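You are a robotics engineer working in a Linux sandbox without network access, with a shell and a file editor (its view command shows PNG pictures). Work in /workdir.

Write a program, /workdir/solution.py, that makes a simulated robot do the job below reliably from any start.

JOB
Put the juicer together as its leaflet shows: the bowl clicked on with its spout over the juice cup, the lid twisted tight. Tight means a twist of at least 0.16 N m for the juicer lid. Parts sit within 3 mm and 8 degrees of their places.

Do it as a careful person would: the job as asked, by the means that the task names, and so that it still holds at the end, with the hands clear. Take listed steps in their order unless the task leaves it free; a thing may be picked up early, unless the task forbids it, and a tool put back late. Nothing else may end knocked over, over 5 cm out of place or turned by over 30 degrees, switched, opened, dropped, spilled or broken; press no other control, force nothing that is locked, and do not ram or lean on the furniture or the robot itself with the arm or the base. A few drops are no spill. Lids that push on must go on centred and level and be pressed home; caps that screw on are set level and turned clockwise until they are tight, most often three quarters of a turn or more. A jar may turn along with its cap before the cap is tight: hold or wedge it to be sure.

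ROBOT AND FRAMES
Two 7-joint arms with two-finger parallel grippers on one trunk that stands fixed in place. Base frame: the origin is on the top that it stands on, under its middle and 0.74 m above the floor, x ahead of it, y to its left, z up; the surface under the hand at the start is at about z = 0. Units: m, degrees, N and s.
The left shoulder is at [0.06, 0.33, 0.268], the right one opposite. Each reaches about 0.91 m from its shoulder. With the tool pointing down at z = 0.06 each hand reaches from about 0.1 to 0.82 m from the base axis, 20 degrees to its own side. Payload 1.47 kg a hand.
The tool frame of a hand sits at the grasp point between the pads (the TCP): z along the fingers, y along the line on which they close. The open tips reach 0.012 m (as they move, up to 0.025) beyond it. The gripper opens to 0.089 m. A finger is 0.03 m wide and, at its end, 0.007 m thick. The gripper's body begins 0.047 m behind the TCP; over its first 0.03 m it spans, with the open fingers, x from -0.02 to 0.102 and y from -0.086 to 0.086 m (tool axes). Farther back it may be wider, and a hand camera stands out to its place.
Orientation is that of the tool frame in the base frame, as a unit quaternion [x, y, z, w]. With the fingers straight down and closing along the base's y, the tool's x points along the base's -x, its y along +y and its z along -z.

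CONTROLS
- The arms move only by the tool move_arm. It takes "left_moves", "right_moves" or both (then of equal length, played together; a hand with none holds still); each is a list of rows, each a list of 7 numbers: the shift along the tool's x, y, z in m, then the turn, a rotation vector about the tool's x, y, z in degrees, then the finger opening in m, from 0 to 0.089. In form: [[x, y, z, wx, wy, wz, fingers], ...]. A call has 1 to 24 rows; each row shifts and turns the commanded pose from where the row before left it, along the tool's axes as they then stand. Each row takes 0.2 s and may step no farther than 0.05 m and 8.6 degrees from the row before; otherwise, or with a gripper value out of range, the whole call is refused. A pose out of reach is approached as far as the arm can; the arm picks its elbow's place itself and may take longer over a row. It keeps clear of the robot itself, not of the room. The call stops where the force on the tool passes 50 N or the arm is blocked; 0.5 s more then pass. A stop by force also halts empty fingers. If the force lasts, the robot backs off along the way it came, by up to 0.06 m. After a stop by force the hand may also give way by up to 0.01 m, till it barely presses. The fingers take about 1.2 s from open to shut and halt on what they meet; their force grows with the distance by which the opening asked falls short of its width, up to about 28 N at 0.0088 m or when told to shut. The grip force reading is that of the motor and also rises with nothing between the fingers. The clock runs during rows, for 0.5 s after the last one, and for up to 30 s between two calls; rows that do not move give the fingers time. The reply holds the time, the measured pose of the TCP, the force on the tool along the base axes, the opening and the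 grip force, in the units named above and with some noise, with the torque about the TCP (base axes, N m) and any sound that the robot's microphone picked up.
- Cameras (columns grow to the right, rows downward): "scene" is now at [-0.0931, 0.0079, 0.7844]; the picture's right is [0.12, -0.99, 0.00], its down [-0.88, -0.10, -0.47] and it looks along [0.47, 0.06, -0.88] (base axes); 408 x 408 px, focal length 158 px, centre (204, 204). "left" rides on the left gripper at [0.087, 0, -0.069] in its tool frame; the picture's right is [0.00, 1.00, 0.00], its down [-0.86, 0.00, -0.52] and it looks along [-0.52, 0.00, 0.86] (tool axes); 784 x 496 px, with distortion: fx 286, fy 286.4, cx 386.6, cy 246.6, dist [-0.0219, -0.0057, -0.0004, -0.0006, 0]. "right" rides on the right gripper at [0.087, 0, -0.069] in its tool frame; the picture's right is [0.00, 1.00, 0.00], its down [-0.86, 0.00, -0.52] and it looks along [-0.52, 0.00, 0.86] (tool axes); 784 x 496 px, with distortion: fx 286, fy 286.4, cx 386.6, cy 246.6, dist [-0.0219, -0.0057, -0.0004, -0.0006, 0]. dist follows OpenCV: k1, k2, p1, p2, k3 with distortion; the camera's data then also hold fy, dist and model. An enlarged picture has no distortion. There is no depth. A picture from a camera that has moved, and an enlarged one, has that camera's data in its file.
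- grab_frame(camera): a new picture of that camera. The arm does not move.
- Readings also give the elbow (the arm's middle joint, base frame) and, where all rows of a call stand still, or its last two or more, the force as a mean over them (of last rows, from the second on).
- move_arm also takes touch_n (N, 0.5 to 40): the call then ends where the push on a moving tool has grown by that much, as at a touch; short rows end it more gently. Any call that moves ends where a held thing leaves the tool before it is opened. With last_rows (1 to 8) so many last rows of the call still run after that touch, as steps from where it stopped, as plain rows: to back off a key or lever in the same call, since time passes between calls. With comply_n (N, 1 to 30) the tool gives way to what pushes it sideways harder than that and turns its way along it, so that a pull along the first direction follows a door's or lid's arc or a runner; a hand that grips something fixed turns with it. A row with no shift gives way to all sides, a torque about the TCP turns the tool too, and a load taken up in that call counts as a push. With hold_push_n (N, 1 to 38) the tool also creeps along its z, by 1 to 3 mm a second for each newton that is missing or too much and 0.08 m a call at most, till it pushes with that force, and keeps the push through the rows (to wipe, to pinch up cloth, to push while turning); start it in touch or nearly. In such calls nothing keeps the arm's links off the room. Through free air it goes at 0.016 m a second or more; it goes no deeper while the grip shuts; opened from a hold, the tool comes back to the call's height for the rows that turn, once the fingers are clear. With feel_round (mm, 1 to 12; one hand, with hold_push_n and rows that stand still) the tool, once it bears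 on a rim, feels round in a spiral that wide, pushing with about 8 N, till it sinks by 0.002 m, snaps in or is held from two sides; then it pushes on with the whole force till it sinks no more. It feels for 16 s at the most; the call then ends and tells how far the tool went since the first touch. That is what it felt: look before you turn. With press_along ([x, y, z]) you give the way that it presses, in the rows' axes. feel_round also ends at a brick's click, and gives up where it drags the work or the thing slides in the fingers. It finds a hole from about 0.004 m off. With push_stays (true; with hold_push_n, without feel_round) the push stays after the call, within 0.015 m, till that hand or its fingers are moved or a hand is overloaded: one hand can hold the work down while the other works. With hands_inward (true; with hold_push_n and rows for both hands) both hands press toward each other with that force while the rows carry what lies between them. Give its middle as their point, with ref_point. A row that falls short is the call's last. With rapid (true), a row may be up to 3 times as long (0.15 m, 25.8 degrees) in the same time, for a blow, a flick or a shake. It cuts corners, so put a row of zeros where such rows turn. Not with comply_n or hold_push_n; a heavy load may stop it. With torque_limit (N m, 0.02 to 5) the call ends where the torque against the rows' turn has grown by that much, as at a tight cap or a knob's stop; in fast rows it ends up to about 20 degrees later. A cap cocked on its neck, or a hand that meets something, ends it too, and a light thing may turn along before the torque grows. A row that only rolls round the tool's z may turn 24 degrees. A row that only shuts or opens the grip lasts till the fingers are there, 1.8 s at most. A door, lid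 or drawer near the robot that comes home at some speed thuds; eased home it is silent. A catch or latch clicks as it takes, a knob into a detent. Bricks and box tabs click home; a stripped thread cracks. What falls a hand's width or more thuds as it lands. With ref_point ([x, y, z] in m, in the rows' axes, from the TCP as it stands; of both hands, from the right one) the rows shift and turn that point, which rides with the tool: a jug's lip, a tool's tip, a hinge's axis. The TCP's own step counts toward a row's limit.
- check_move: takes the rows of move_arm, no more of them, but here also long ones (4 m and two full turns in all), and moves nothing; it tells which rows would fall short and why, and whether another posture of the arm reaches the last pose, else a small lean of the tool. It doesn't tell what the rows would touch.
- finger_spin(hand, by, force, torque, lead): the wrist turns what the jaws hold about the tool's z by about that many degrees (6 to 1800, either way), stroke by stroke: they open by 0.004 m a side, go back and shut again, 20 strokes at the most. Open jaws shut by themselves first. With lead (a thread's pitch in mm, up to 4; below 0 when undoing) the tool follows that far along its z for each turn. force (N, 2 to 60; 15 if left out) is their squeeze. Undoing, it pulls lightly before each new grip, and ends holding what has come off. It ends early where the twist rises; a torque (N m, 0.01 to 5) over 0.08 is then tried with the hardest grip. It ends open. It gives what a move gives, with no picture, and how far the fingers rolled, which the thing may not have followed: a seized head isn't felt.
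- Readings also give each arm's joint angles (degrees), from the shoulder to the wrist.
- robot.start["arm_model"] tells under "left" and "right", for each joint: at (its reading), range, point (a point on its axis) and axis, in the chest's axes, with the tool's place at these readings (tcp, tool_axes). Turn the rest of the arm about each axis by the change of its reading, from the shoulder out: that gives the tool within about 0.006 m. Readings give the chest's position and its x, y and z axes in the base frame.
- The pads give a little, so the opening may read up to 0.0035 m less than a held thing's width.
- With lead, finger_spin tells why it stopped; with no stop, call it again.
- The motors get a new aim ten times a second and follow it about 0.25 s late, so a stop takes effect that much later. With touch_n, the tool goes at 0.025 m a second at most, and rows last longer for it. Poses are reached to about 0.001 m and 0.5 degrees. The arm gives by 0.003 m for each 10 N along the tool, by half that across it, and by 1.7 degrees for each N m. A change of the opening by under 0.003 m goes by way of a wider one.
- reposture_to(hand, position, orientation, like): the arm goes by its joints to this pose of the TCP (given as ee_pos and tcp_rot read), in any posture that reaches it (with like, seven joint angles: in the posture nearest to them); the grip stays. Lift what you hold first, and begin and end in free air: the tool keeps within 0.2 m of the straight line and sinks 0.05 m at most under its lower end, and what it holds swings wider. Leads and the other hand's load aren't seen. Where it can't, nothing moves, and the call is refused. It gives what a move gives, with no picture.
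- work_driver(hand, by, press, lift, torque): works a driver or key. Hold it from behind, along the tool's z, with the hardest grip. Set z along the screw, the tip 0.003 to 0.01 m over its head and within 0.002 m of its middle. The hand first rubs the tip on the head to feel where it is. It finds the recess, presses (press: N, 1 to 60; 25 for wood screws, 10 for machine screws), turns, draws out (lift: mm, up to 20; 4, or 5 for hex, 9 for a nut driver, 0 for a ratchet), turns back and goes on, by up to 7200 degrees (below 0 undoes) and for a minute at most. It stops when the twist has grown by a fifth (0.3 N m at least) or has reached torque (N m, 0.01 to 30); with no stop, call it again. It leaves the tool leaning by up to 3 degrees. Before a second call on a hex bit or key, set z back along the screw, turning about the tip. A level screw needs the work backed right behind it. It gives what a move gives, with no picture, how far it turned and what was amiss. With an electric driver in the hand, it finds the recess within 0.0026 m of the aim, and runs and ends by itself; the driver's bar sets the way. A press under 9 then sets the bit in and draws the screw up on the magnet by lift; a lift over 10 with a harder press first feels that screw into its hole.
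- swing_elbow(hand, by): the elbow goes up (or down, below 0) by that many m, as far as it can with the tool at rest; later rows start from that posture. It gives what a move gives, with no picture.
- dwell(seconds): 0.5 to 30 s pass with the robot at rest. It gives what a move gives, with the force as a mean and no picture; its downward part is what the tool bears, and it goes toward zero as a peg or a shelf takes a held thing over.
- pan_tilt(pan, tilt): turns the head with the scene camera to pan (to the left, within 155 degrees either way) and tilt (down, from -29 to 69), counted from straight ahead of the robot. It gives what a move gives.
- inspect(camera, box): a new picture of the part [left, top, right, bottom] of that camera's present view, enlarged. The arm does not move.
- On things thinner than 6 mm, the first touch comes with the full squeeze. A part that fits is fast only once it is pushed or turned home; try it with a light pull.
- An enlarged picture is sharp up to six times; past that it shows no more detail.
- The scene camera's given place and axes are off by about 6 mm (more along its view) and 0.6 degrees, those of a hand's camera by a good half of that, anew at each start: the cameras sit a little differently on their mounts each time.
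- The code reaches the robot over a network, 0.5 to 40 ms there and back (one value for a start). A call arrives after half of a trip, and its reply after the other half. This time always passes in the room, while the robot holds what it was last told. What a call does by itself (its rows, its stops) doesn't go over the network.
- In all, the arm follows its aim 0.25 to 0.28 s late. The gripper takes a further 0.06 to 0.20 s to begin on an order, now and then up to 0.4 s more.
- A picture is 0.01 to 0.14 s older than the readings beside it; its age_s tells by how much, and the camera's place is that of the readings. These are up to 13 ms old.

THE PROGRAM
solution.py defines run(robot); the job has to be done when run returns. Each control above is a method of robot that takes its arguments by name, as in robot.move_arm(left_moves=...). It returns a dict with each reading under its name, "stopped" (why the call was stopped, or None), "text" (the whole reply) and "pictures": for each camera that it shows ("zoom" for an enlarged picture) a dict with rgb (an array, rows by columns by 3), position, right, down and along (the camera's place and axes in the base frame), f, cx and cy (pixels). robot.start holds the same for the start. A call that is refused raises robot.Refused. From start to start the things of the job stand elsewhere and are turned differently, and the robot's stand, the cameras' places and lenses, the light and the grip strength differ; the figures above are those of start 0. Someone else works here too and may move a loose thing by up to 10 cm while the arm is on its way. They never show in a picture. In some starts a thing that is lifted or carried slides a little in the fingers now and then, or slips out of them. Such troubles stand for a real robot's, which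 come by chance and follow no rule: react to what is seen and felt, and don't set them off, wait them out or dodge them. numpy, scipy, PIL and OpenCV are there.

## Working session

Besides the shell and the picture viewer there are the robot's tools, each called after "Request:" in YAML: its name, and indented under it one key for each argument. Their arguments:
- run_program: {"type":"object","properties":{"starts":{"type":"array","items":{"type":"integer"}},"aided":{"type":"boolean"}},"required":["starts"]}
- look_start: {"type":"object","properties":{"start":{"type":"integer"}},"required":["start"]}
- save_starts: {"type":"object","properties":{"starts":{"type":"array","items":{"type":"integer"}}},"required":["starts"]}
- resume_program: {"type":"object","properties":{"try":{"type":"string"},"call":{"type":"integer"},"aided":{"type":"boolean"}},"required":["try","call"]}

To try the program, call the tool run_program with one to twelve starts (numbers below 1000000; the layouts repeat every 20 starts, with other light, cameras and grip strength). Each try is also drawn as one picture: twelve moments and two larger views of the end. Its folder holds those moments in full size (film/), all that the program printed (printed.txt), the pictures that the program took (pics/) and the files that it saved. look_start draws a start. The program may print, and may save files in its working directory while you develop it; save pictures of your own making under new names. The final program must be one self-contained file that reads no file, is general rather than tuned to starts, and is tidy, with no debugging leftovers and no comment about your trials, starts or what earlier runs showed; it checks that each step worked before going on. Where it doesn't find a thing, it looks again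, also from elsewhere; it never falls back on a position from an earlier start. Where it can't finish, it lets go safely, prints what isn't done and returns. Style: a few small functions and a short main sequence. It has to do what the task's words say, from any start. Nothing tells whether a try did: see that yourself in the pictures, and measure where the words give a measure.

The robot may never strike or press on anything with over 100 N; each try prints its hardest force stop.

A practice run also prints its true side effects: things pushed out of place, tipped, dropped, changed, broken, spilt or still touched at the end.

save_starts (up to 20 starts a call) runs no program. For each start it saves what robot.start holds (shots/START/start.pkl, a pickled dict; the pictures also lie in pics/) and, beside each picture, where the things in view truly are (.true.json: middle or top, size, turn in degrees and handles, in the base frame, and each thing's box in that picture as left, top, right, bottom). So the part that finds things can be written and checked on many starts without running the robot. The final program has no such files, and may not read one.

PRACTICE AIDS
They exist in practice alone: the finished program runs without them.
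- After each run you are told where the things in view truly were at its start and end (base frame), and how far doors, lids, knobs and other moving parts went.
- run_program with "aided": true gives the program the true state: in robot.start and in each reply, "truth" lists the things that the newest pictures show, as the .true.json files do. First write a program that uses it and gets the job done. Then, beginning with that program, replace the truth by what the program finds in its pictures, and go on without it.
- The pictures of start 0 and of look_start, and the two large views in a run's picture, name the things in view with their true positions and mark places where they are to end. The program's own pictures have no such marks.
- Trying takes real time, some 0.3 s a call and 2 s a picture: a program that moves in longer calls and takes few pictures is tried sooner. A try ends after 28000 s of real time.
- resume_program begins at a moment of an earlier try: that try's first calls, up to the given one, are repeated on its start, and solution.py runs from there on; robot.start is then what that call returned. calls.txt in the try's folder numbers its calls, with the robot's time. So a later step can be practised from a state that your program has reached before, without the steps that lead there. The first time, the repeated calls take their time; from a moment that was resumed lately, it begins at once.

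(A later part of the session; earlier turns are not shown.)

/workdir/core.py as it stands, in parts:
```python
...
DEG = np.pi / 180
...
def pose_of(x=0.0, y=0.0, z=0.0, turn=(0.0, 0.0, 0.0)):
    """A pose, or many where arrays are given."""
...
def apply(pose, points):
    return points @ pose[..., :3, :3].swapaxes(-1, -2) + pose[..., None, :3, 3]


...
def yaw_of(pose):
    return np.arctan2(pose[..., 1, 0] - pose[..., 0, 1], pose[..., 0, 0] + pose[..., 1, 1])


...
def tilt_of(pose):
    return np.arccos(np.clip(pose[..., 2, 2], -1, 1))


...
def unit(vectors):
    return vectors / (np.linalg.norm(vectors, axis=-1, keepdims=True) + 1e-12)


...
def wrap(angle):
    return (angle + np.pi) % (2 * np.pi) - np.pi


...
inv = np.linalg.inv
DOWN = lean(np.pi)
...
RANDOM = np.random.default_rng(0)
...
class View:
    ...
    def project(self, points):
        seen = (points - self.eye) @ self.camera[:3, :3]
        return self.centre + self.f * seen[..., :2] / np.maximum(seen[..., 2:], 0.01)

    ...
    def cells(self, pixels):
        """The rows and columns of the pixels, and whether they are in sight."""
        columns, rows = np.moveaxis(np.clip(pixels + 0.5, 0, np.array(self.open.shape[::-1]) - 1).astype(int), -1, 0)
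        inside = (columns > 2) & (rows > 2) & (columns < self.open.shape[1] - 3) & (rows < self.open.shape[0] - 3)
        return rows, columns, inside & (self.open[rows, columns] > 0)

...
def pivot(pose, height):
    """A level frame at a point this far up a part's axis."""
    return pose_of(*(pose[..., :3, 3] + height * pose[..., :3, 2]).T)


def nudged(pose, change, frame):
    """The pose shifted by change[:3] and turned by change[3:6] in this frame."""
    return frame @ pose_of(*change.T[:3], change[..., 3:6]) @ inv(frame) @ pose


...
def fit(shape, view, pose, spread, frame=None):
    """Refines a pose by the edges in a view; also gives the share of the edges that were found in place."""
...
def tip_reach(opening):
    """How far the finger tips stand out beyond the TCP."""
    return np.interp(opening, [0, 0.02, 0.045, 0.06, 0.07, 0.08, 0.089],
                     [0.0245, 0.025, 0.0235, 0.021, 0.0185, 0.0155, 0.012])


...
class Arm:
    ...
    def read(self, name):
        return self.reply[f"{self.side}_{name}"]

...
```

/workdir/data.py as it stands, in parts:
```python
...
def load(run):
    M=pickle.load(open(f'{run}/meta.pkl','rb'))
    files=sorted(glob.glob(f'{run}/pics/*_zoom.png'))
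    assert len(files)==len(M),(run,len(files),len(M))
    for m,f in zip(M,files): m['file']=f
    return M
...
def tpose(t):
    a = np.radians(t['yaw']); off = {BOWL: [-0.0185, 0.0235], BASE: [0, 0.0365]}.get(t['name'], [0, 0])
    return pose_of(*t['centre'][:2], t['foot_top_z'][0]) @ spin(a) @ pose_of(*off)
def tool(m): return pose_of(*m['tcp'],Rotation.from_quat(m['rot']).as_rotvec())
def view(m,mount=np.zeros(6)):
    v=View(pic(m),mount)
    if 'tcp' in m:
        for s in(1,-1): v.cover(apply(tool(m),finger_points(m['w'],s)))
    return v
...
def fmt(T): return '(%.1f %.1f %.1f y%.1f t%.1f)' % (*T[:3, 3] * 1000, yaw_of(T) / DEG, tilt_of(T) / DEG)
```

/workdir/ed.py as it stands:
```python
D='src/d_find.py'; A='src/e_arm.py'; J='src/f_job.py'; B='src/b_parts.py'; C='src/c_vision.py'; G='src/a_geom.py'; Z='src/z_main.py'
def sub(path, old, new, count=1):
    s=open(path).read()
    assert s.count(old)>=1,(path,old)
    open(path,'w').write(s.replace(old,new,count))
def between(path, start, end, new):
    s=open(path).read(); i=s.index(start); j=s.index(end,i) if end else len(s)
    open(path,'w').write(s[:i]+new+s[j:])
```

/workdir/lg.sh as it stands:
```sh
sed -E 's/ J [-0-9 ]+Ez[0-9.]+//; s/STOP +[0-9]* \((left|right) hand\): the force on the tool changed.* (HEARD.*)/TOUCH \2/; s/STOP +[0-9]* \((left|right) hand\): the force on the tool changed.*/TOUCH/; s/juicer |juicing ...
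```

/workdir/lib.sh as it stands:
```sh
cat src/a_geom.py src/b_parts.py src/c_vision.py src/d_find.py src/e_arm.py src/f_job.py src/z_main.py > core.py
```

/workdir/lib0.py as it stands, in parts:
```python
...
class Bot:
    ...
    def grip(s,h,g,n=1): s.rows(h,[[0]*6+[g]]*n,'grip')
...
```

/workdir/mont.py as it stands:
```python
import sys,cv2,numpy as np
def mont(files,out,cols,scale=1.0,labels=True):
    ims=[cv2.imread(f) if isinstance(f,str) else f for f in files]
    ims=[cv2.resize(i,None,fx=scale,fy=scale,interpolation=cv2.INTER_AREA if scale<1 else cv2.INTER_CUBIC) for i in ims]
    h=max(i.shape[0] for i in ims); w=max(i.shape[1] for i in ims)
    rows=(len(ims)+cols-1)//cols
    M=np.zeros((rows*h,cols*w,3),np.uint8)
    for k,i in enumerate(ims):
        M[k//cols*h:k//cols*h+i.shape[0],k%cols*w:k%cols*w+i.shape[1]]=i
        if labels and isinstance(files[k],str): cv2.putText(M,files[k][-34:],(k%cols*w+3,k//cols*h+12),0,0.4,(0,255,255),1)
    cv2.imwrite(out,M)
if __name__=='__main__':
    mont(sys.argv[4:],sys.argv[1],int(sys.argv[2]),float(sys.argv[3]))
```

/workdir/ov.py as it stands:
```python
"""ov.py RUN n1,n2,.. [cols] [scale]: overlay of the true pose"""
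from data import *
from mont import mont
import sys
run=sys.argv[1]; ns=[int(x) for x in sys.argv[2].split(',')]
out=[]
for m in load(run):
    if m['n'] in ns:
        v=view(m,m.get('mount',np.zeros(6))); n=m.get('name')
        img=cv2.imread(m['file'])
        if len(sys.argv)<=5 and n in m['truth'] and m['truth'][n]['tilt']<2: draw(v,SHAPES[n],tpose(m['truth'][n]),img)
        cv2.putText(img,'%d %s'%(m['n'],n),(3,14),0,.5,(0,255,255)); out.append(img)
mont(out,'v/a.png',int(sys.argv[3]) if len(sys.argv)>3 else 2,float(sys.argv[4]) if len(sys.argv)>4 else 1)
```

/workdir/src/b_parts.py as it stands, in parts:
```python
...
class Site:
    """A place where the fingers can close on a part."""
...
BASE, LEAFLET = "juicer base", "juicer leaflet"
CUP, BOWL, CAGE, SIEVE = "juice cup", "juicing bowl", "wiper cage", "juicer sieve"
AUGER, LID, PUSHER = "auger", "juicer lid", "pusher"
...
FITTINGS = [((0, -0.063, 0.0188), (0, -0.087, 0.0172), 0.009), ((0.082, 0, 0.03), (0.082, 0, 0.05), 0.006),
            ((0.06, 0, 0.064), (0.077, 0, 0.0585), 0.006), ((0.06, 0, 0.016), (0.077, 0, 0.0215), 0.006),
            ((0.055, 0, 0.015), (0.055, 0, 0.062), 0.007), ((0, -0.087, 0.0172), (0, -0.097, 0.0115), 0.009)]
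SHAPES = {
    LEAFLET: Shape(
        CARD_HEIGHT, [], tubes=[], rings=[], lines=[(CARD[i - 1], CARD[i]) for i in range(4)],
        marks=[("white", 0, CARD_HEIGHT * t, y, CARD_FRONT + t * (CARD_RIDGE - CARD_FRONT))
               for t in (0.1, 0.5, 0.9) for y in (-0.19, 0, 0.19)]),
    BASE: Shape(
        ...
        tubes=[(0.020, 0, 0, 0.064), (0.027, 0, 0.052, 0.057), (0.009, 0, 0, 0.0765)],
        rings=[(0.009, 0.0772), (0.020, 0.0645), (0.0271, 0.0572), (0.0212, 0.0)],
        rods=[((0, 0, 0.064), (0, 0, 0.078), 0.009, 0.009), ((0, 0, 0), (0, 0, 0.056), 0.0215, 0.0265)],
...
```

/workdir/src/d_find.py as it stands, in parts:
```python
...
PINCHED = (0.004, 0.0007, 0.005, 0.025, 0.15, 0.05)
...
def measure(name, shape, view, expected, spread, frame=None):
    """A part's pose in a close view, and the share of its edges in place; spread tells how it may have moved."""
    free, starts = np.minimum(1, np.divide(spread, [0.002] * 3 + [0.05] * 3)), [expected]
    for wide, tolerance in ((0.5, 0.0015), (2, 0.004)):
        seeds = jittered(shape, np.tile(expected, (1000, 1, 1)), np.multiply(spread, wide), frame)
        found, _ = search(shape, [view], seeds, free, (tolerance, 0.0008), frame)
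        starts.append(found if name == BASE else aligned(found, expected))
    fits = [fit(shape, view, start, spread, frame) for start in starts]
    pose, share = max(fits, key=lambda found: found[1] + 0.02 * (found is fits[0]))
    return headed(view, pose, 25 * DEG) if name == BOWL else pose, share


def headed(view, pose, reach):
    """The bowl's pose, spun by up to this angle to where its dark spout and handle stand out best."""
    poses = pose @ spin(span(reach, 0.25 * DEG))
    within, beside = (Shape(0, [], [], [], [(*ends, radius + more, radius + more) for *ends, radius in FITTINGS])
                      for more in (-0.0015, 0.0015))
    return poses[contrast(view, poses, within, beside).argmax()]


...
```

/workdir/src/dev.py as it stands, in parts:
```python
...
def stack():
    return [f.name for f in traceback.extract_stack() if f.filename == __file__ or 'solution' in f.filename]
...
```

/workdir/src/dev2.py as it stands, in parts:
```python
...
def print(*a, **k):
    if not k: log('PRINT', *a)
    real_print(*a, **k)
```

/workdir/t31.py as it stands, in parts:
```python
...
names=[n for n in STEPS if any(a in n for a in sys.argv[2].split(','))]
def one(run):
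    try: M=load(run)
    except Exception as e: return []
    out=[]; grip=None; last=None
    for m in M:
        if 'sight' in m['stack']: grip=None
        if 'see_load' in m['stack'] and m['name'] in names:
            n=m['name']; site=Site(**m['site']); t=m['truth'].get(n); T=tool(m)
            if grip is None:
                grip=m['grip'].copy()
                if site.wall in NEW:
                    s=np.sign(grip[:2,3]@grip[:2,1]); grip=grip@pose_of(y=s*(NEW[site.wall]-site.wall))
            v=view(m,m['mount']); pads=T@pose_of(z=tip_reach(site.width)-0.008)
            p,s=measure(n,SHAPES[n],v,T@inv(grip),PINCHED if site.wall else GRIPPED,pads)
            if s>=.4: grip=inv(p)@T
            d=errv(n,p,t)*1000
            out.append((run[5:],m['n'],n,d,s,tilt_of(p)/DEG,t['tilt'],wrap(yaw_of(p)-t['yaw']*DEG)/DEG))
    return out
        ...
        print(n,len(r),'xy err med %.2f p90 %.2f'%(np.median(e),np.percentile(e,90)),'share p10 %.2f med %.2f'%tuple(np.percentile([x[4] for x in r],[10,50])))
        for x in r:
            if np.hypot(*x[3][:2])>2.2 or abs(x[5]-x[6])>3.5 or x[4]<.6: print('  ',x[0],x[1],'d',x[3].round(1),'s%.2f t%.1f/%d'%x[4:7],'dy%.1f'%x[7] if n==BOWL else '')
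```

View /workdir/v/a.png

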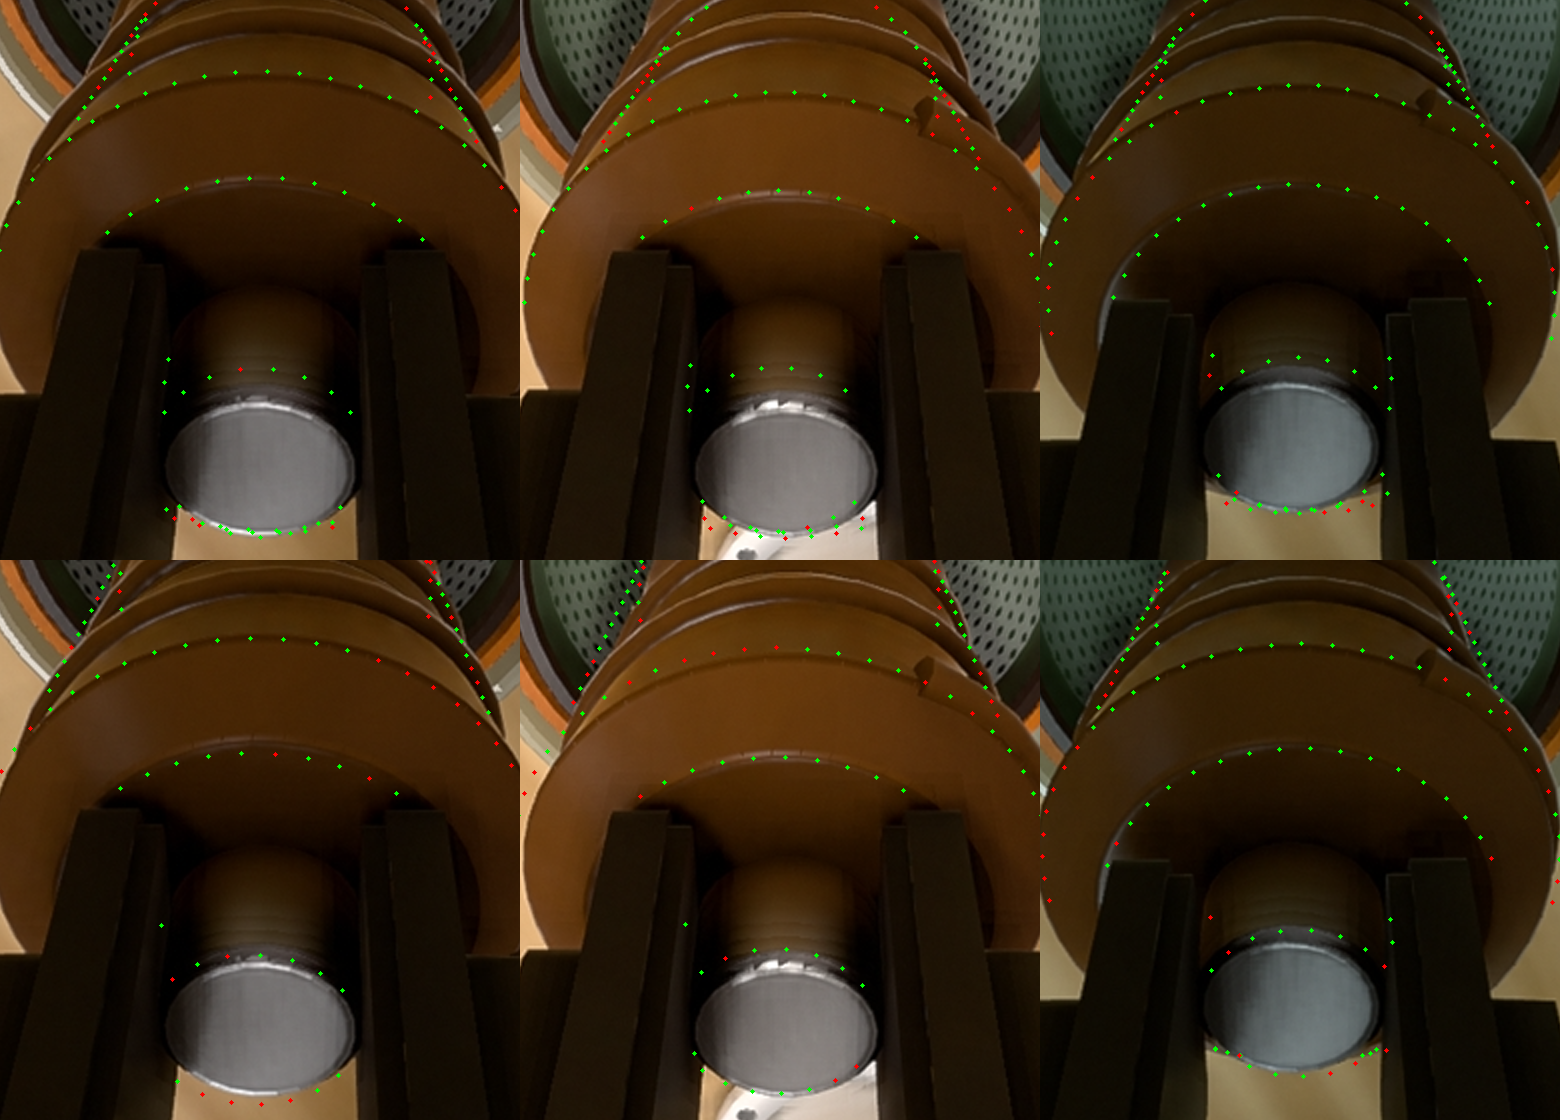

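```bash
cd /workdir && cat > t34.py <<'E'
from data import *
import glob,sys
rs=np.arange(.004,.031,.0002); zs=np.arange(.050,.082,.0002)
acc={k:np.zeros((len(zs),len(rs))) for k in ('see_load','sight')}; cnt={k:0 for k in acc}
for run in sorted(glob.glob('runs/03[0-3]_start*')):
    try: M=load(run)
    except Exception: continue
    for m in M:
        k=next((k for k in acc if k in m['stack']),None)
        if not k or m.get('name')!=AUGER or m['truth'][AUGER]['tilt']>0: continue
        v=view(m,m['mount']); P=tpose(m['truth'][AUGER]); P[2,3]=m['truth'][AUGER]['centre'][2]-.039
        # refine the shift only
        P2,s=fit(SHAPES[AUGER],v,P,(.0005,.0005,.0005,1e-4,1e-4,1e-4))
        g=np.hypot(*(np.linalg.norm(cv2.Sobel(v.image,-1,*o),axis=-1) for o in ((1,0),(0,1)))); g=np.minimum(g,.25)*v.open
        a=np.arange(0,360,10)*DEG
        pts=np.stack(np.broadcast_arrays(rs[None,:,None]*np.cos(a),rs[None,:,None]*np.sin(a),zs[:,None,None]),-1).reshape(-1,3)
        r_,c_,ok=v.cells(v.project(apply(P2,pts)))
        acc[k]+=(g[r_,c_]*ok).reshape(len(zs),len(rs),-1).mean(-1); cnt[k]+=1
print(cnt)
from scipy.ndimage import maximum_filter
im=[]
for k in acc:
    A=acc[k]/cnt[k]; pk=np.argwhere((A==maximum_filter(A,9))&(A>.3*A.max()))
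    print(k,[(round(rs[j]*1e3,1),round(zs[i]*1e3,1),round(A[i,j],3)) for i,j in pk])
    im.append(cv2.resize(cv2.applyColorMap((A/A.max()*255).astype('u1')[::-1],cv2.COLORMAP_JET),None,fx=4,fy=4))
cv2.imwrite('v/a.png',np.hstack(im))
E
python t34.py
```

```text
{'see_load': 15, 'sight': 17}
see_load [(np.float64(22.8), np.float64(50.0), np.float64(0.083)), (np.float64(28.0), np.float64(50.0), np.float64(0.115)), (np.float64(10.6), np.float64(50.2), np.float64(0.139)), (np.float64(28.0), np.float64(51.8), np.float64(0.112)), (np.float64(30.8), np.float64(55.8), np.float64(0.082)), (np.float64(27.0), np.float64(57.4), np.float64(0.126)), (np.float64(6.6), np.float64(62.0), np.float64(0.198)), (np.float64(6.4), np.float64(63.6), np.float64(0.192)), (np.float64(20.8), np.float64(65.2), np.float64(0.074)), (np.float64(4.4), np.float64(65.8), np.float64(0.199)), (np.float64(13.8), np.float64(72.0), np.float64(0.078)), (np.float64(7.0), np.float64(74.6), np.float64(0.168)), (np.float64(7.8), np.float64(77.8), np.float64(0.214))]
sight [(np.float64(14.4), np.float64(50.0), np.float64(0.088)), (np.float64(27.8), np.float64(51.8), np.float64(0.153)), (np.float64(5.2), np.float64(54.8), np.float64(0.156)), (np.float64(4.4), np.float64(56.2), np.float64(0.157)), (np.float64(26.8), np.float64(58.0), np.float64(0.229)), (np.float64(7.8), np.float64(60.2), np.float64(0.143)), (np.float64(4.0), np.float64(62.2), np.float64(0.126)), (np.float64(9.0), np.float64(64.2), np.float64(0.142)), (np.float64(19.8), np.float64(64.2), np.float64(0.196)), (np.float64(4.0), np.float64(65.6), np.float64(0.135)), (np.float64(9.0), np.float64(66.2), np.float64(0.147)), (np.float64(20.6), np.float64(67.8), np.float64(0.123)), (np.float64(5.8), np.float64(69.2), np.float64(0.124)), (np.float64(16.8), np.float64(69.6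), np.float64(0.1)), (np.float64(17.6), np.float64(72.2), np.float64(0.097)), (np.float64(11.0), np.float64(73.0), np.float64(0.14)), (np.float64(13.0), np.float64(75.2), np.float64(0.113)), (np.float64(12.4), np.float64(76.4), np.float64(0.113)), (np.float64(9.0), np.float64(76.8), np.float64(0.247)), (np.float64(14.2), np.float64(77.2), np.float64(0.112)), (np.float64(8.0), np.float64(78.6), np.float64(0.234)), (np.float64(13.4), np.float64(78.6), np.float64(0.111)), (np.float64(11.2), np.float64(81.6), np.float64(0.141))]
```

View /workdir/v/a.png

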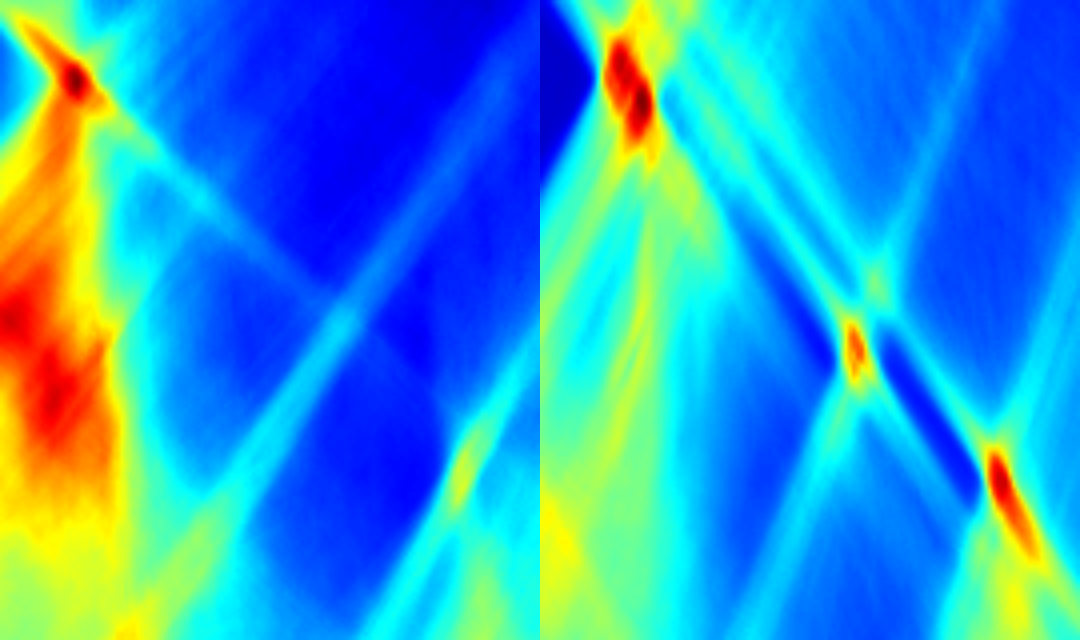

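```bash
cd /workdir && python - <<'E'
from ed import *
sub(B,'rings=[(0.009, 0.0772), (0.020, 0.0645), (0.0271, 0.0572), (0.0212, 0.0)],','rings=[(0.0079, 0.078), (0.009, 0.0768), (0.020, 0.0643), (0.027, 0.0575), (0.0212, 0.0)],')
sub(D,'''    pose, share = max(fits, key=lambda found: found[1] + 0.02 * (found is fits[0]))
''','''    pose, share = max(fits, key=lambda found: found[1] + 0.02 * (found is fits[0]))
    for depth in (-0.002, -0.004, 0.003):       # the two sides of a thin wall are easily taken for each other
        shift = depth * unit(pivot(pose, shape.height)[:3, 3] - view.eye) * free[2]
        fits.append(fit(shape, view, pose_of(*shift) @ pose, spread, frame))
    pose, share = max((pose, share + 0.02), *fits[3:], key=lambda found: found[1])
''')
E
bash lib.sh; export OMP_NUM_THREADS=1; time python t31.py 'runs/03[23]_start*' bowl,auger,cup,lid,pusher,cage,sieve | grep -v start40
```

```text
juice cup 36 xy err med 0.51 p90 1.16 share p10 0.86 med 0.93
juicing bowl 58 xy err med 1.29 p90 2.47 share p10 0.74 med 0.79
   032_start37 91 d [ 0.9 -2.4 -0.1] s0.77 t0.2/0 dy0.1
   033_start43 91 d [-2.8  0.6 -2.4] s0.76 t1.3/0 dy1.1
   033_start50 85 d [-4.5  4.9  9. ] s0.83 t8.4/8 dy0.2
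   033_start50 87 d [-3.7  6.2 10.6] s0.84 t9.1/9 dy-0.1
   033_start51 82 d [0.3 2.3 3.5] s0.89 t2.2/2 dy0.7
   033_start53 115 d [ 2.1 -1.2  2. ] s0.81 t1.4/2 dy-0.1
   033_start54 85 d [-2.1  2.3 -2.1] s0.74 t1.5/0 dy-1.5
   033_start54 87 d [-1.7  2.2 -0.5] s0.74 t0.4/1 dy-1.9
wiper cage 36 xy err med 0.46 p90 0.79 share p10 0.81 med 0.85
   033_start41 116 d [ 23.6 -26.4  18.8] s0.45 t10.3/22 
juicer sieve 43 xy err med 1.03 p90 83.37 share p10 0.59 med 0.91
auger 44 xy err med 0.90 p90 3.49 share p10 0.68 med 0.82
   033_start45 160 d [-1.2 -2.7 -1.5] s0.75 t2.1/1 
   033_start51 163 d [-1.8 -3.4 -0.6] s0.73 t5.0/1 
   033_start53 200 d [-2.5 -3.6 -0.9] s0.68 t5.7/0 
   033_start53 202 d [-2.2 -3.2 -2. ] s0.70 t0.2/5 
   033_start54 345 d [1.9 3.2 3.6] s0.66 t0.1/1 
   033_start54 347 d [1.6 4.3 3. ] s0.66 t0.5/1 
juicer lid 34 xy err med 0.53 p90 0.94 share p10 0.84 med 0.89
pusher 43 xy err med 0.48 p90 0.96 share p10 0.87 med 0.89
real	1m28.208s
user	2m30.028s
sys	0m1.466s
```

```bash
cd /workdir && cat > t35.py <<'E'
from data import *
import time
def errs(n,T,t):
    d=(T[:3,3]-tpose(t)[:3,3]) if n in (BASE,BOWL) else (T@pose_of(z=SHAPES[n].height/2))[:3,3]-t['centre']
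    return 'd(%.1f %.1f %.1f) dy%.1f t%.1f/%s'%(*d*1000,wrap(yaw_of(T)-t['yaw']*DEG)/DEG,tilt_of(T)/DEG,t['tilt'])
NEW={0.0505:0.0492}
for run,n in (('runs/033_start54',85),('runs/033_start43',91),('runs/032_start37',91),('runs/033_start53',89)):
    for m in load(run):
        if m['n']==n:
            v=view(m,m['mount']); T=tool(m); grip=m['grip']; site=Site(**m['site']); t=m['truth'][BOWL]
            s=np.sign(grip[:2,3]@grip[:2,1]); grip=grip@pose_of(y=s*(NEW[site.wall]-site.wall)); exp=T@inv(grip)
            pads=T@pose_of(z=tip_reach(site.width)-0.008); S=SHAPES[BOWL]
            print(run,n,'exp',errs(BOWL,exp,t),fmt(inv(T)@exp@DOWN))
            t0=time.time();p,s=fit(S,v,exp,PINCHED,pads); print('  from exp',errs(BOWL,p,t),'%.2f'%s,fmt(inv(T)@p@DOWN),time.time()-t0)
            p,s=fit(S,v,tpose(t),PINCHED,pads); print('  from tru',errs(BOWL,p,t),'%.2f'%s,fmt(inv(T)@p@DOWN))
            F=[fit(S,v,q,PINCHED,pads) for q in [nudged(exp,RANDOM.normal(size=6)*[.001,.001,.001,.01,.01,.02],pads) for _ in range(30)]]
            for p,s in sorted(F,key=lambda f:-f[1])[::4]: print('      rnd',errs(BOWL,p,t),'%.2f'%s,fmt(inv(T)@p@DOWN))
E
python t35.py
```

```text
runs/033_start54 85 exp d(-0.3 0.8 0.5) dy-0.7 t0.1/0 (-0.0 -49.2 84.6 y-170.0 t0.0)
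  from exp d(-0.3 0.4 1.4) dy-0.4 t0.5/0 0.55 (-0.0 -48.9 83.7 y-170.3 t0.5) 0.020491361618041992
  from tru d(0.5 -0.3 -0.1) dy0.4 t0.3/0 0.81 (0.5 -47.9 85.2 y-171.1 t0.3)
      rnd d(0.5 -0.4 -0.1) dy0.4 t0.3/0 0.83 (0.5 -47.8 85.2 y-171.1 t0.4)
      rnd d(0.6 -0.4 -0.2) dy0.3 t0.2/0 0.79 (0.6 -47.8 85.3 y-171.1 t0.3)
      rnd d(-1.0 0.5 -1.4) dy-0.7 t0.6/0 0.66 (-0.7 -49.1 86.5 y-170.0 t0.7)
      rnd d(-0.1 0.1 1.5) dy-0.6 t1.2/0 0.59 (0.1 -48.5 83.6 y-170.1 t1.1)
      rnd d(0.4 -0.1 3.1) dy0.3 t0.2/0 0.56 (0.5 -48.2 82.0 y-171.0 t0.3)
      rnd d(-0.1 0.4 1.7) dy-0.2 t0.1/0 0.50 (0.1 -48.8 83.4 y-170.5 t0.2)
      rnd d(4.7 0.9 1.4) dy-3.3 t1.1/0 0.48 (4.9 -48.0 83.7 y-167.5 t1.1)
      rnd d(-1.3 -1.4 1.2) dy-0.3 t1.2/0 0.45 (-1.5 -47.4 83.9 y-170.4 t1.3)
runs/033_start43 91 exp d(1.2 -2.0 -0.0) dy0.9 t0.2/0 (-0.7 -47.4 83.5 y8.3 t0.2)
  from exp d(0.3 -1.4 -0.3) dy0.9 t0.4/0 0.71 (-1.1 -48.4 83.8 y8.4 t0.4) 0.019593000411987305
  from tru d(-0.7 -0.8 0.5) dy0.7 t1.0/0 0.62 (-1.6 -49.5 83.1 y8.6 t0.8)
      rnd d(0.1 -1.3 -0.4) dy1.8 t0.4/0 0.72 (-1.2 -48.6 83.9 y7.5 t0.4)
      rnd d(0.1 -1.1 1.4) dy0.8 t1.1/0 0.68 (-1.1 -48.7 82.1 y8.5 t0.8)
      rnd d(0.2 -1.0 1.6) dy0.7 t1.0/0 0.66 (-1.0 -48.8 81.9 y8.6 t0.7)
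      rnd d(-0.8 -2.2 0.2) dy0.7 t1.1/0 0.60 (-2.5 -48.3 83.3 y8.6 t1.0)
      rnd d(0.4 -1.0 2.3) dy3.9 t1.1/0 0.58 (-0.8 -48.7 81.2 y5.4 t0.8)
      rnd d(2.8 -2.4 -1.0) dy0.4 t0.8/0 0.54 (0.3 -46.1 84.5 y8.9 t1.1)
      rnd d(2.3 0.0 -0.5) dy-0.5 t0.5/0 0.49 (1.4 -48.4 84.0 y9.7 t0.3)
      rnd d(2.1 -0.8 -1.6) dy-0.7 t0.5/0 0.46 (0.7 -47.8 85.1 y9.9 t0.7)
runs/032_start37 91 exp d(-0.2 -3.4 0.1) dy0.1 t0.3/0 (-1.9 47.5 84.3 y170.8 t0.5)
  from exp d(0.7 -2.5 0.1) dy0.2 t0.3/0 0.75 (-1.4 48.7 84.3 y170.7 t0.2) 0.01947474479675293
  from tru d(0.9 -2.3 -0.5) dy-0.2 t1.5/0 0.60 (-1.3 49.0 84.8 y171.1 t1.5)
      rnd d(0.7 -2.4 0.1) dy1.0 t0.3/0 0.76 (-1.3 48.7 84.3 y169.9 t0.1)
      rnd d(0.6 -2.3 0.1) dy0.5 t0.4/0 0.75 (-1.3 48.7 84.3 y170.4 t0.1)
      rnd d(0.7 -2.5 -0.0) dy0.0 t0.2/0 0.74 (-1.5 48.7 84.4 y170.9 t0.3)
      rnd d(0.9 -2.5 -0.3) dy0.7 t0.9/0 0.68 (-1.5 48.9 84.7 y170.2 t0.8)
      rnd d(0.9 -2.9 -0.3) dy2.4 t1.7/0 0.62 (-1.9 48.7 84.7 y168.5 t1.6)
      rnd d(1.0 -2.7 -0.6) dy3.5 t1.6/0 0.59 (-1.7 48.9 84.9 y167.4 t1.5)
      rnd d(-0.2 -1.0 2.1) dy1.4 t0.7/0 0.52 (0.3 48.5 82.3 y169.5 t1.1)
      rnd d(1.2 -4.9 -1.7) dy-1.7 t0.6/0 0.45 (-3.9 48.2 86.0 y172.7 t0.3)
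runs/033_start53 89 exp d(0.1 -1.2 -0.7) dy2.1 t0.3/1 (0.0 -49.2 84.6 y140.0 t0.0)
  from exp d(0.7 -1.5 -0.7) dy2.1 t0.5/1 0.79 (-0.3 -48.6 84.6 y140.0 t0.3) 0.019901514053344727
  from tru d(0.9 -1.4 0.9) dy0.7 t0.9/1 0.64 (-0.2 -48.4 83.0 y141.4 t0.8)
      rnd d(0.9 -1.4 -0.4) dy0.6 t0.4/1 0.82 (-0.2 -48.4 84.3 y141.4 t0.2)
      rnd d(0.7 -1.5 -0.6) dy0.5 t0.4/1 0.81 (-0.3 -48.6 84.5 y141.5 t0.2)
      rnd d(0.8 -1.5 -0.6) dy3.1 t0.5/1 0.79 (-0.3 -48.5 84.5 y139.0 t0.3)
      rnd d(-0.8 -2.1 -1.9) dy-0.1 t0.5/1 0.69 (-1.0 -50.1 85.8 y142.2 t0.3)
      rnd d(0.7 -1.6 -1.1) dy1.4 t1.7/1 0.58 (-0.4 -48.6 85.0 y140.6 t1.6)
      rnd d(-1.8 -1.3 -0.1) dy1.0 t0.9/1 0.57 (-0.2 -51.1 84.0 y141.1 t0.7)
      rnd d(0.8 -1.8 -2.7) dy0.2 t1.0/1 0.54 (-0.6 -48.5 86.5 y141.8 t1.0)
      rnd d(0.4 -2.1 1.1) dy3.9 t0.4/1 0.48 (-0.9 -48.9 82.8 y138.2 t0.3)
```

```bash
cd /workdir && python - <<'E'
from ed import *
between(D,'    for depth in (-0.002','    return headed(view, pose, 25','''    near = np.minimum(spread, [0.001] * 3 + [0.012] * 3)
    for turn in range(50):      # edges that lie side by side are easily taken for each other, so it is begun anew close by
        if share < 0.85:
            start = nudged((pose, expected)[turn % 2], RANDOM.normal(size=6) * near, pivot(pose, shape.height))
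            pose, share = max((pose, share), fit(shape, view, start, spread, frame), key=lambda found: found[1])
''')
E
bash lib.sh; export OMP_NUM_THREADS=1; time python t31.py 'runs/03[23]_start*' bowl,auger,cup,lid,pusher,cage,sieve | grep -v start40
```

```text
juice cup 36 xy err med 0.55 p90 1.14 share p10 0.85 med 0.91
juicing bowl 58 xy err med 1.25 p90 2.14 share p10 0.75 med 0.80
   032_start37 91 d [ 1.  -2.5 -0.3] s0.76 t0.2/0 dy-0.0
   033_start43 91 d [-3.2  0.7 -2.7] s0.77 t1.1/0 dy1.4
   033_start50 85 d [-4.4  4.9  9.1] s0.85 t8.3/8 dy0.1
   033_start50 87 d [-3.8  6.2 10.5] s0.85 t9.2/9 dy0.1
   033_start51 82 d [0.3 2.3 3.6] s0.87 t2.2/2 dy0.7
   033_start53 115 d [ 2.1 -1.2  2. ] s0.80 t1.4/2 dy-0.1
wiper cage 36 xy err med 0.47 p90 0.79 share p10 0.81 med 0.84
   033_start41 116 d [ 27.1 -29.6  28.1] s0.51 t15.9/22 
juicer sieve 43 xy err med 1.03 p90 83.99 share p10 0.60 med 0.87
auger 44 xy err med 0.95 p90 1.42 share p10 0.82 med 0.84
juicer lid 34 xy err med 0.55 p90 0.94 share p10 0.85 med 0.87
pusher 43 xy err med 0.53 p90 0.87 share p10 0.86 med 0.87
real	2m17.712s
user	3m42.825s
sys	0m1.197s
```

```bash
cd /workdir && cp t31.py t36.py && python - <<'E'
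s=open('t36.py').read()
s=s.replace("def one(run):","""import os
V=os.environ['V']
b=SHAPES[BOWL]
if 'a' in V: b.tubes=b.tubes[1:]
if 'b' in V: b.rods=[*b.rods,((0,0,.004),(0,0,.085),.049,.049)]
if 'c' in V: b.rings=[r for r in b.rings if r!=(0.049,0.004)]
if 'd' in V: b.rods=[*b.rods,*((*e,r,r) for *e,r in FITTINGS[3:4])]
def one(run):""")
s=s.replace("out.append((run[5:]","rel=inv(T)@p; rel=apply(rel,np.array([[0,0,.068]]))[0]; out.append((run[5:]").replace("t['yaw']*DEG)/DEG))","t['yaw']*DEG)/DEG,rel))")
s=s.replace("        for x in r:","        print('  |y| pct',np.percentile([abs(x[8][1])*1e3 for x in r],[0,10,50,90,100]),'dz pct',np.percentile([x[3][2] for x in r],[0,10,50,90]))\n        for x in r:")
open('t36.py','w').write(s)
E
export OMP_NUM_THREADS=1; for V in x a ab; do echo V=$V; V=$V python t36.py 'runs/03[0-3]_start*' bowl | grep -v start50; done
```

```text
V=x
juicing bowl 58 xy err med 1.21 p90 2.15 share p10 0.75 med 0.80
  |y| pct [43.0028 47.8349 48.902  50.1667 51.176 ] dz pct [-2.6136 -0.7831  0.7294  2.4607]
   032_start37 91 d [ 1.  -2.6 -0.3] s0.78 t0.2/0 dy0.1
   033_start43 91 d [-3.1  0.7 -2.6] s0.76 t1.2/0 dy1.2
   033_start51 82 d [0.2 2.3 3.6] s0.88 t2.2/2 dy0.7
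   033_start53 115 d [ 2.3 -1.1  2. ] s0.80 t1.4/2 dy-0.2
V=a
juicing bowl 58 xy err med 1.17 p90 2.05 share p10 0.74 med 0.80
  |y| pct [42.9872 47.8864 48.8802 50.1258 50.5362] dz pct [-1.0919 -0.5677  0.6861  2.4647]
   032_start37 91 d [ 1.2 -2.3 -0.5] s0.70 t0.2/0 dy0.3
   033_start51 82 d [0.3 2.2 3.5] s0.85 t2.1/2 dy0.6
   033_start53 115 d [ 2.2 -1.2  2. ] s0.79 t1.3/2 dy-0.2
V=ab
juicing bowl 58 xy err med 1.19 p90 2.06 share p10 0.73 med 0.80
  |y| pct [43.0097 47.9333 48.7951 50.1547 50.5797] dz pct [-1.0557 -0.5833  0.7274  2.4918]
   032_start37 91 d [ 0.8 -2.1 -0.2] s0.71 t0.3/0 dy0.1
   033_start51 82 d [0.3 2.3 3.6] s0.85 t2.2/2 dy0.7
   033_start53 115 d [ 2.1 -1.2  2. ] s0.79 t1.4/2 dy-0.1
```

```bash
cd /workdir && python ov.py runs/033_start40 132,134,170 2 1 x && cp v/a.png v/b.png && python ov.py runs/033_start41 116 2 1 x && python - <<'E'
import cv2,numpy as np
a=cv2.imread('v/b.png');b=cv2.imread('v/a.png');print(a.shape,b.shape)
h=a.shape[0]//2; w=a.shape[1]//2
a[h:h+b.shape[0],w:]=b[:a.shape[0]-h,:w]; cv2.imwrite('v/a.png',a)
E
W=150 bash lg.sh runs/033_start40 | awk '/PLAN sieve/{f=1} /PLAN auger/{f=0} f' | grep -v FIND | head -32;  W=150 bash lg.sh runs/033_start41 | awk '/PLAN cage/{f=1} /PLAN sieve/{f=0} f' | grep -v FIND | head -24
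```

```text
(1002, 1568, 3) (501, 1568, 3)
PLAN sieve right 0 (412.3 -396.5 2.0 y-26 t0.0) lean 0
122 211s r pick>travel (401.9 -359.4 163.4 y-166 t0.5) F [-0.2, 0.6, 0.9] Tz 0.02 w30.6  
  SIGHT sieve (412.7 -399.0 3.7 y-24 t0.0) d(0.7 1.0 -0.3) Tt0 [0.63, 0.94, 0.94, 0.93]
124 212s r pick (401.3 -358.4 162.5 y-164 t0.4) F [-0.1, 0.4, 0.2] Tz -0.02 w30.6  
125 214s r pick (400.7 -358.3 128.3 y-164 t0.4) F [0.1, -0.2, 0.0] Tz -0.01 w30.6  
126 216s r pick (401.0 -357.7 93.5 y-164 t0.4) F [0.1, -0.8, -0.2] Tz 0.01 w30.6  
127 217s r pick>fingers (400.9 -357.7 93.5 y-164 t0.2) F [0.9, 0.5, 0.6] Tz -0.04 w5.9  
128 218s r  (400.7 -357.6 113.0 y-164 t0.3) F [0.4, -0.6, -1.1] Tz -0.01 w5.9  
129 222s r lower>size_up>travel (348.2 -139.3 305.3 y-105 t0.2) F [-0.9, -0.4, 0.0] Tz 0.01 w6.4  
  JUICER True d(0.7 0.8 0.0) dy-0.8 Tt0 [0.53, 0.42, 0.48]
131 226s r lower>travel (263.3 -71.8 303.6 y-105 t0.2) F [-0.7, -0.1, -1.1] Tz 0.0 w6.9  
  LOAD sieve (300.2 -56.7 213.4 y35 t12.6) d(78.6 5.5 -7.5) !! Tt14 [0.39, 0.48, 0.56] slid 25.8
133 228s r lower (260.3 -80.8 279.8 y-105 t12.5) F [-0.2, 0.5, -0.9] Tz -0.01 w6.9  
  LOAD sieve (308.4 -83.5 184.9 y35 t7.2) d(82.3 9.4 -9.4) !! Tt27 [0.34, 0.48, 0.47] slid 7.9
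135 230s r lower (256.2 -91.2 284.1 y-105 t6.5) F [-0.7, 0.2, -0.7] Tz 0.01 w6.9  
136 232s r lower (257.3 -91.2 272.1 y-105 t6.5) F [-0.4, 0.6, -1.0] Tz 0.0 w6.9  
137 234s r lower (255.6 -91.8 249.7 y-105 t6.3) F [0.2, -1.1, -0.6] Tz 0.01 w6.9 TOUCH
138 236s r lower>size_up>travel (256.6 -93.0 306.4 y-105 t6.4) F [-0.4, 0.0, 0.3] Tz 0.01 w6.9  
139 238s r lower>size_up>travel (341.0 -161.6 308.1 y-105 t6.4) F [0.1, -0.2, -0.6] Tz 0.02 w6.9  
  JUICER True d(0.7 0.4 0.0) dy-0.8 Tt0 [0.65, 0.66, 0.66]
141 242s r lower>travel (255.5 -91.5 311.1 y-105 t6.4) F [0.1, -0.3, 1.0] Tz 0.02 w7.4  
  LOAD sieve (302.5 -80.1 216.6 y36 t1.3) d(81.7 15.0 -8.5) !! Tt23 [0.47, 0.49, 0.44] slid 2.1
143 244s r lower (256.5 -90.6 288.1 y-106 t7.1) F [0.6, -0.5, -0.7] Tz 0.02 w7.4  
  LOAD sieve (303.2 -82.8 193.5 y35 t0.6) d(81.6 12.4 -8.5) !! Tt24 [0.51, 0.48, 0.49] slid 1.3
145 245s r lower (256.4 -90.8 285.2 y-106 t7.5) F [-0.8, -0.9, -0.3] Tz 0.03 w7.4  
146 248s r lower (256.8 -90.5 272.2 y-106 t7.1) F [-0.4, 0.4, -0.6] Tz 0.01 w7.4  
147 250s r lower (256.0 -89.6 248.2 y-106 t7.1) F [-2.8, -0.8, 0.0] Tz -0.03 w7.4 TOUCH
148 252s r lower>size_up>travel (255.8 -90.2 306.9 y-106 t7.4) F [0.2, -0.8, -1.3] Tz 0.01 w7.4  
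149 254s r lower>size_up>travel (341.4 -161.2 309.7 y-105 t7.3) F [0.1, 0.2, -0.4] Tz 0.01 w7.4  
  JUICER True d(0.8 0.4 0.0) dy-0.8 Tt0 [0.67, 0.55, 0.65]
151 257s r lower>travel (257.9 -90.2 309.1 y-106 t7.3) F [0.1, -0.3, -1.3] Tz 0.04 w7.4  
  LOAD sieve (305.0 -80.0 215.3 y36 t1.2) d(82.1 13.1 -8.8) !! Tt24 [0.47, 0.45, 0.45] slid 1.9
PLAN cage left 0 (362.5 585.3 2.0 y-15 t0.0) lean 0
106 187s l pick>travel (363.5 538.8 157.9 y-175 t0.4) F [0.4, -0.1, -1.1] Tz 0.03 w30.4  
  SIGHT cage (366.1 589.5 3.9 y-15 t0.0) d(0.1 0.5 -0.1) Tt0 [0.47, 0.89, 0.89, 0.88, 0.48]
108 188s l pick (371.5 541.7 160.4 y-175 t0.3) F [0.1, -0.4, 0.0] Tz -0.01 w30.4  
109 190s l pick (372.2 542.4 126.5 y-175 t0.3) F [-0.4, 0.1, -0.3] Tz -0.02 w30.4  
110 192s l pick (372.6 542.0 91.5 y-175 t0.2) F [-0.3, 0.8, -0.2] Tz -0.01 w30.4  
111 194s l pick>fingers (372.6 542.0 91.5 y-175 t0.3) F [0.4, -1.0, 0.0] Tz -0.04 w6.2  
112 195s l  (372.4 542.0 111.0 y-175 t0.3) F [0.9, -0.8, -0.1] Tz -0.02 w6.2  
113 200s l lower>size_up>travel (294.8 267.6 300.3 y110 t0.2) F [-0.3, 0.2, 0.4] Tz -0.01 w5.7  
  JUICER True d(-0.2 -0.1 0.0) dy1.1 Tt0 [0.77, 0.75, 0.72]
115 202s l lower>travel (217.5 191.5 302.4 y110 t0.2) F [-1.1, 0.1, -0.5] Tz 0.0 w3.0  
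  LOAD cage (258.2 244.1 222.0 y-90 t25.1) d(19.0 4.0 25.4) !! Tt22 [0.35, 0.42, 0.42] slid 37.4
PRINT the cage has swung in the fingers; trying again
117 204s l rest_load>put_down>travel (217.3 191.6 312.1 y110 t0.1) F [-0.4, -0.1, -0.5] Tz 0.0 w3.0  
118 208s l rest_load>put_down>travel (307.3 21.4 124.2 y171 t25.1) F [0.0, -0.6, -0.1] Tz -0.02 w3.0  
119 209s l rest_load>put_down>travel>lift_elbow (307.4 21.9 124.3 y171 t25.2) F [0.5, -0.1, -1.0] Tz 0.01 w3.0  
  LOAD cage (318.2 42.5 15.4 y-33 t16.8) d(-0.0 -0.4 -0.2) Tt17 [0.31, 0.4, 0.81] slid 25.2
121 211s l rest_load>put_down (319.7 15.2 119.0 y172 t15.1) F [1.3, -0.2, -0.7] Tz -0.02 w3.0  
122 213s l rest_load>put_down (319.3 16.5 99.9 y172 t15.1) F [0.1, 0.1, 1.0] Tz 0.01 w3.0 TOUCH
123 215s l let_go>fingers (318.9 17.4 99.5 y172 t15.1) F [0.3, 0.2, 0.0] Tz -0.02 w12.0  
124 216s l let_go>fingers (318.9 17.4 99.4 y172 t15.1) F [0.6, 0.0, 0.8] Tz -0.02 w22.0  
125 218s l let_go (303.3 13.4 158.6 y172 t15.2) F [-0.1, 0.9, -0.6] Tz 0.02 w22.0  
126 221s l survey>overview>park>travel (429.7 458.7 420.9 y180 t7.9) F [1.4, -0.6, 0.0] Tz 0.01 w22.0  
127 222s l survey>overview>park>travel>lift_elbow (429.9 458.6 421.1 y180 t8.0) F [0.1, 0.1, -0.1] Tz 0.01 w22.0  
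```

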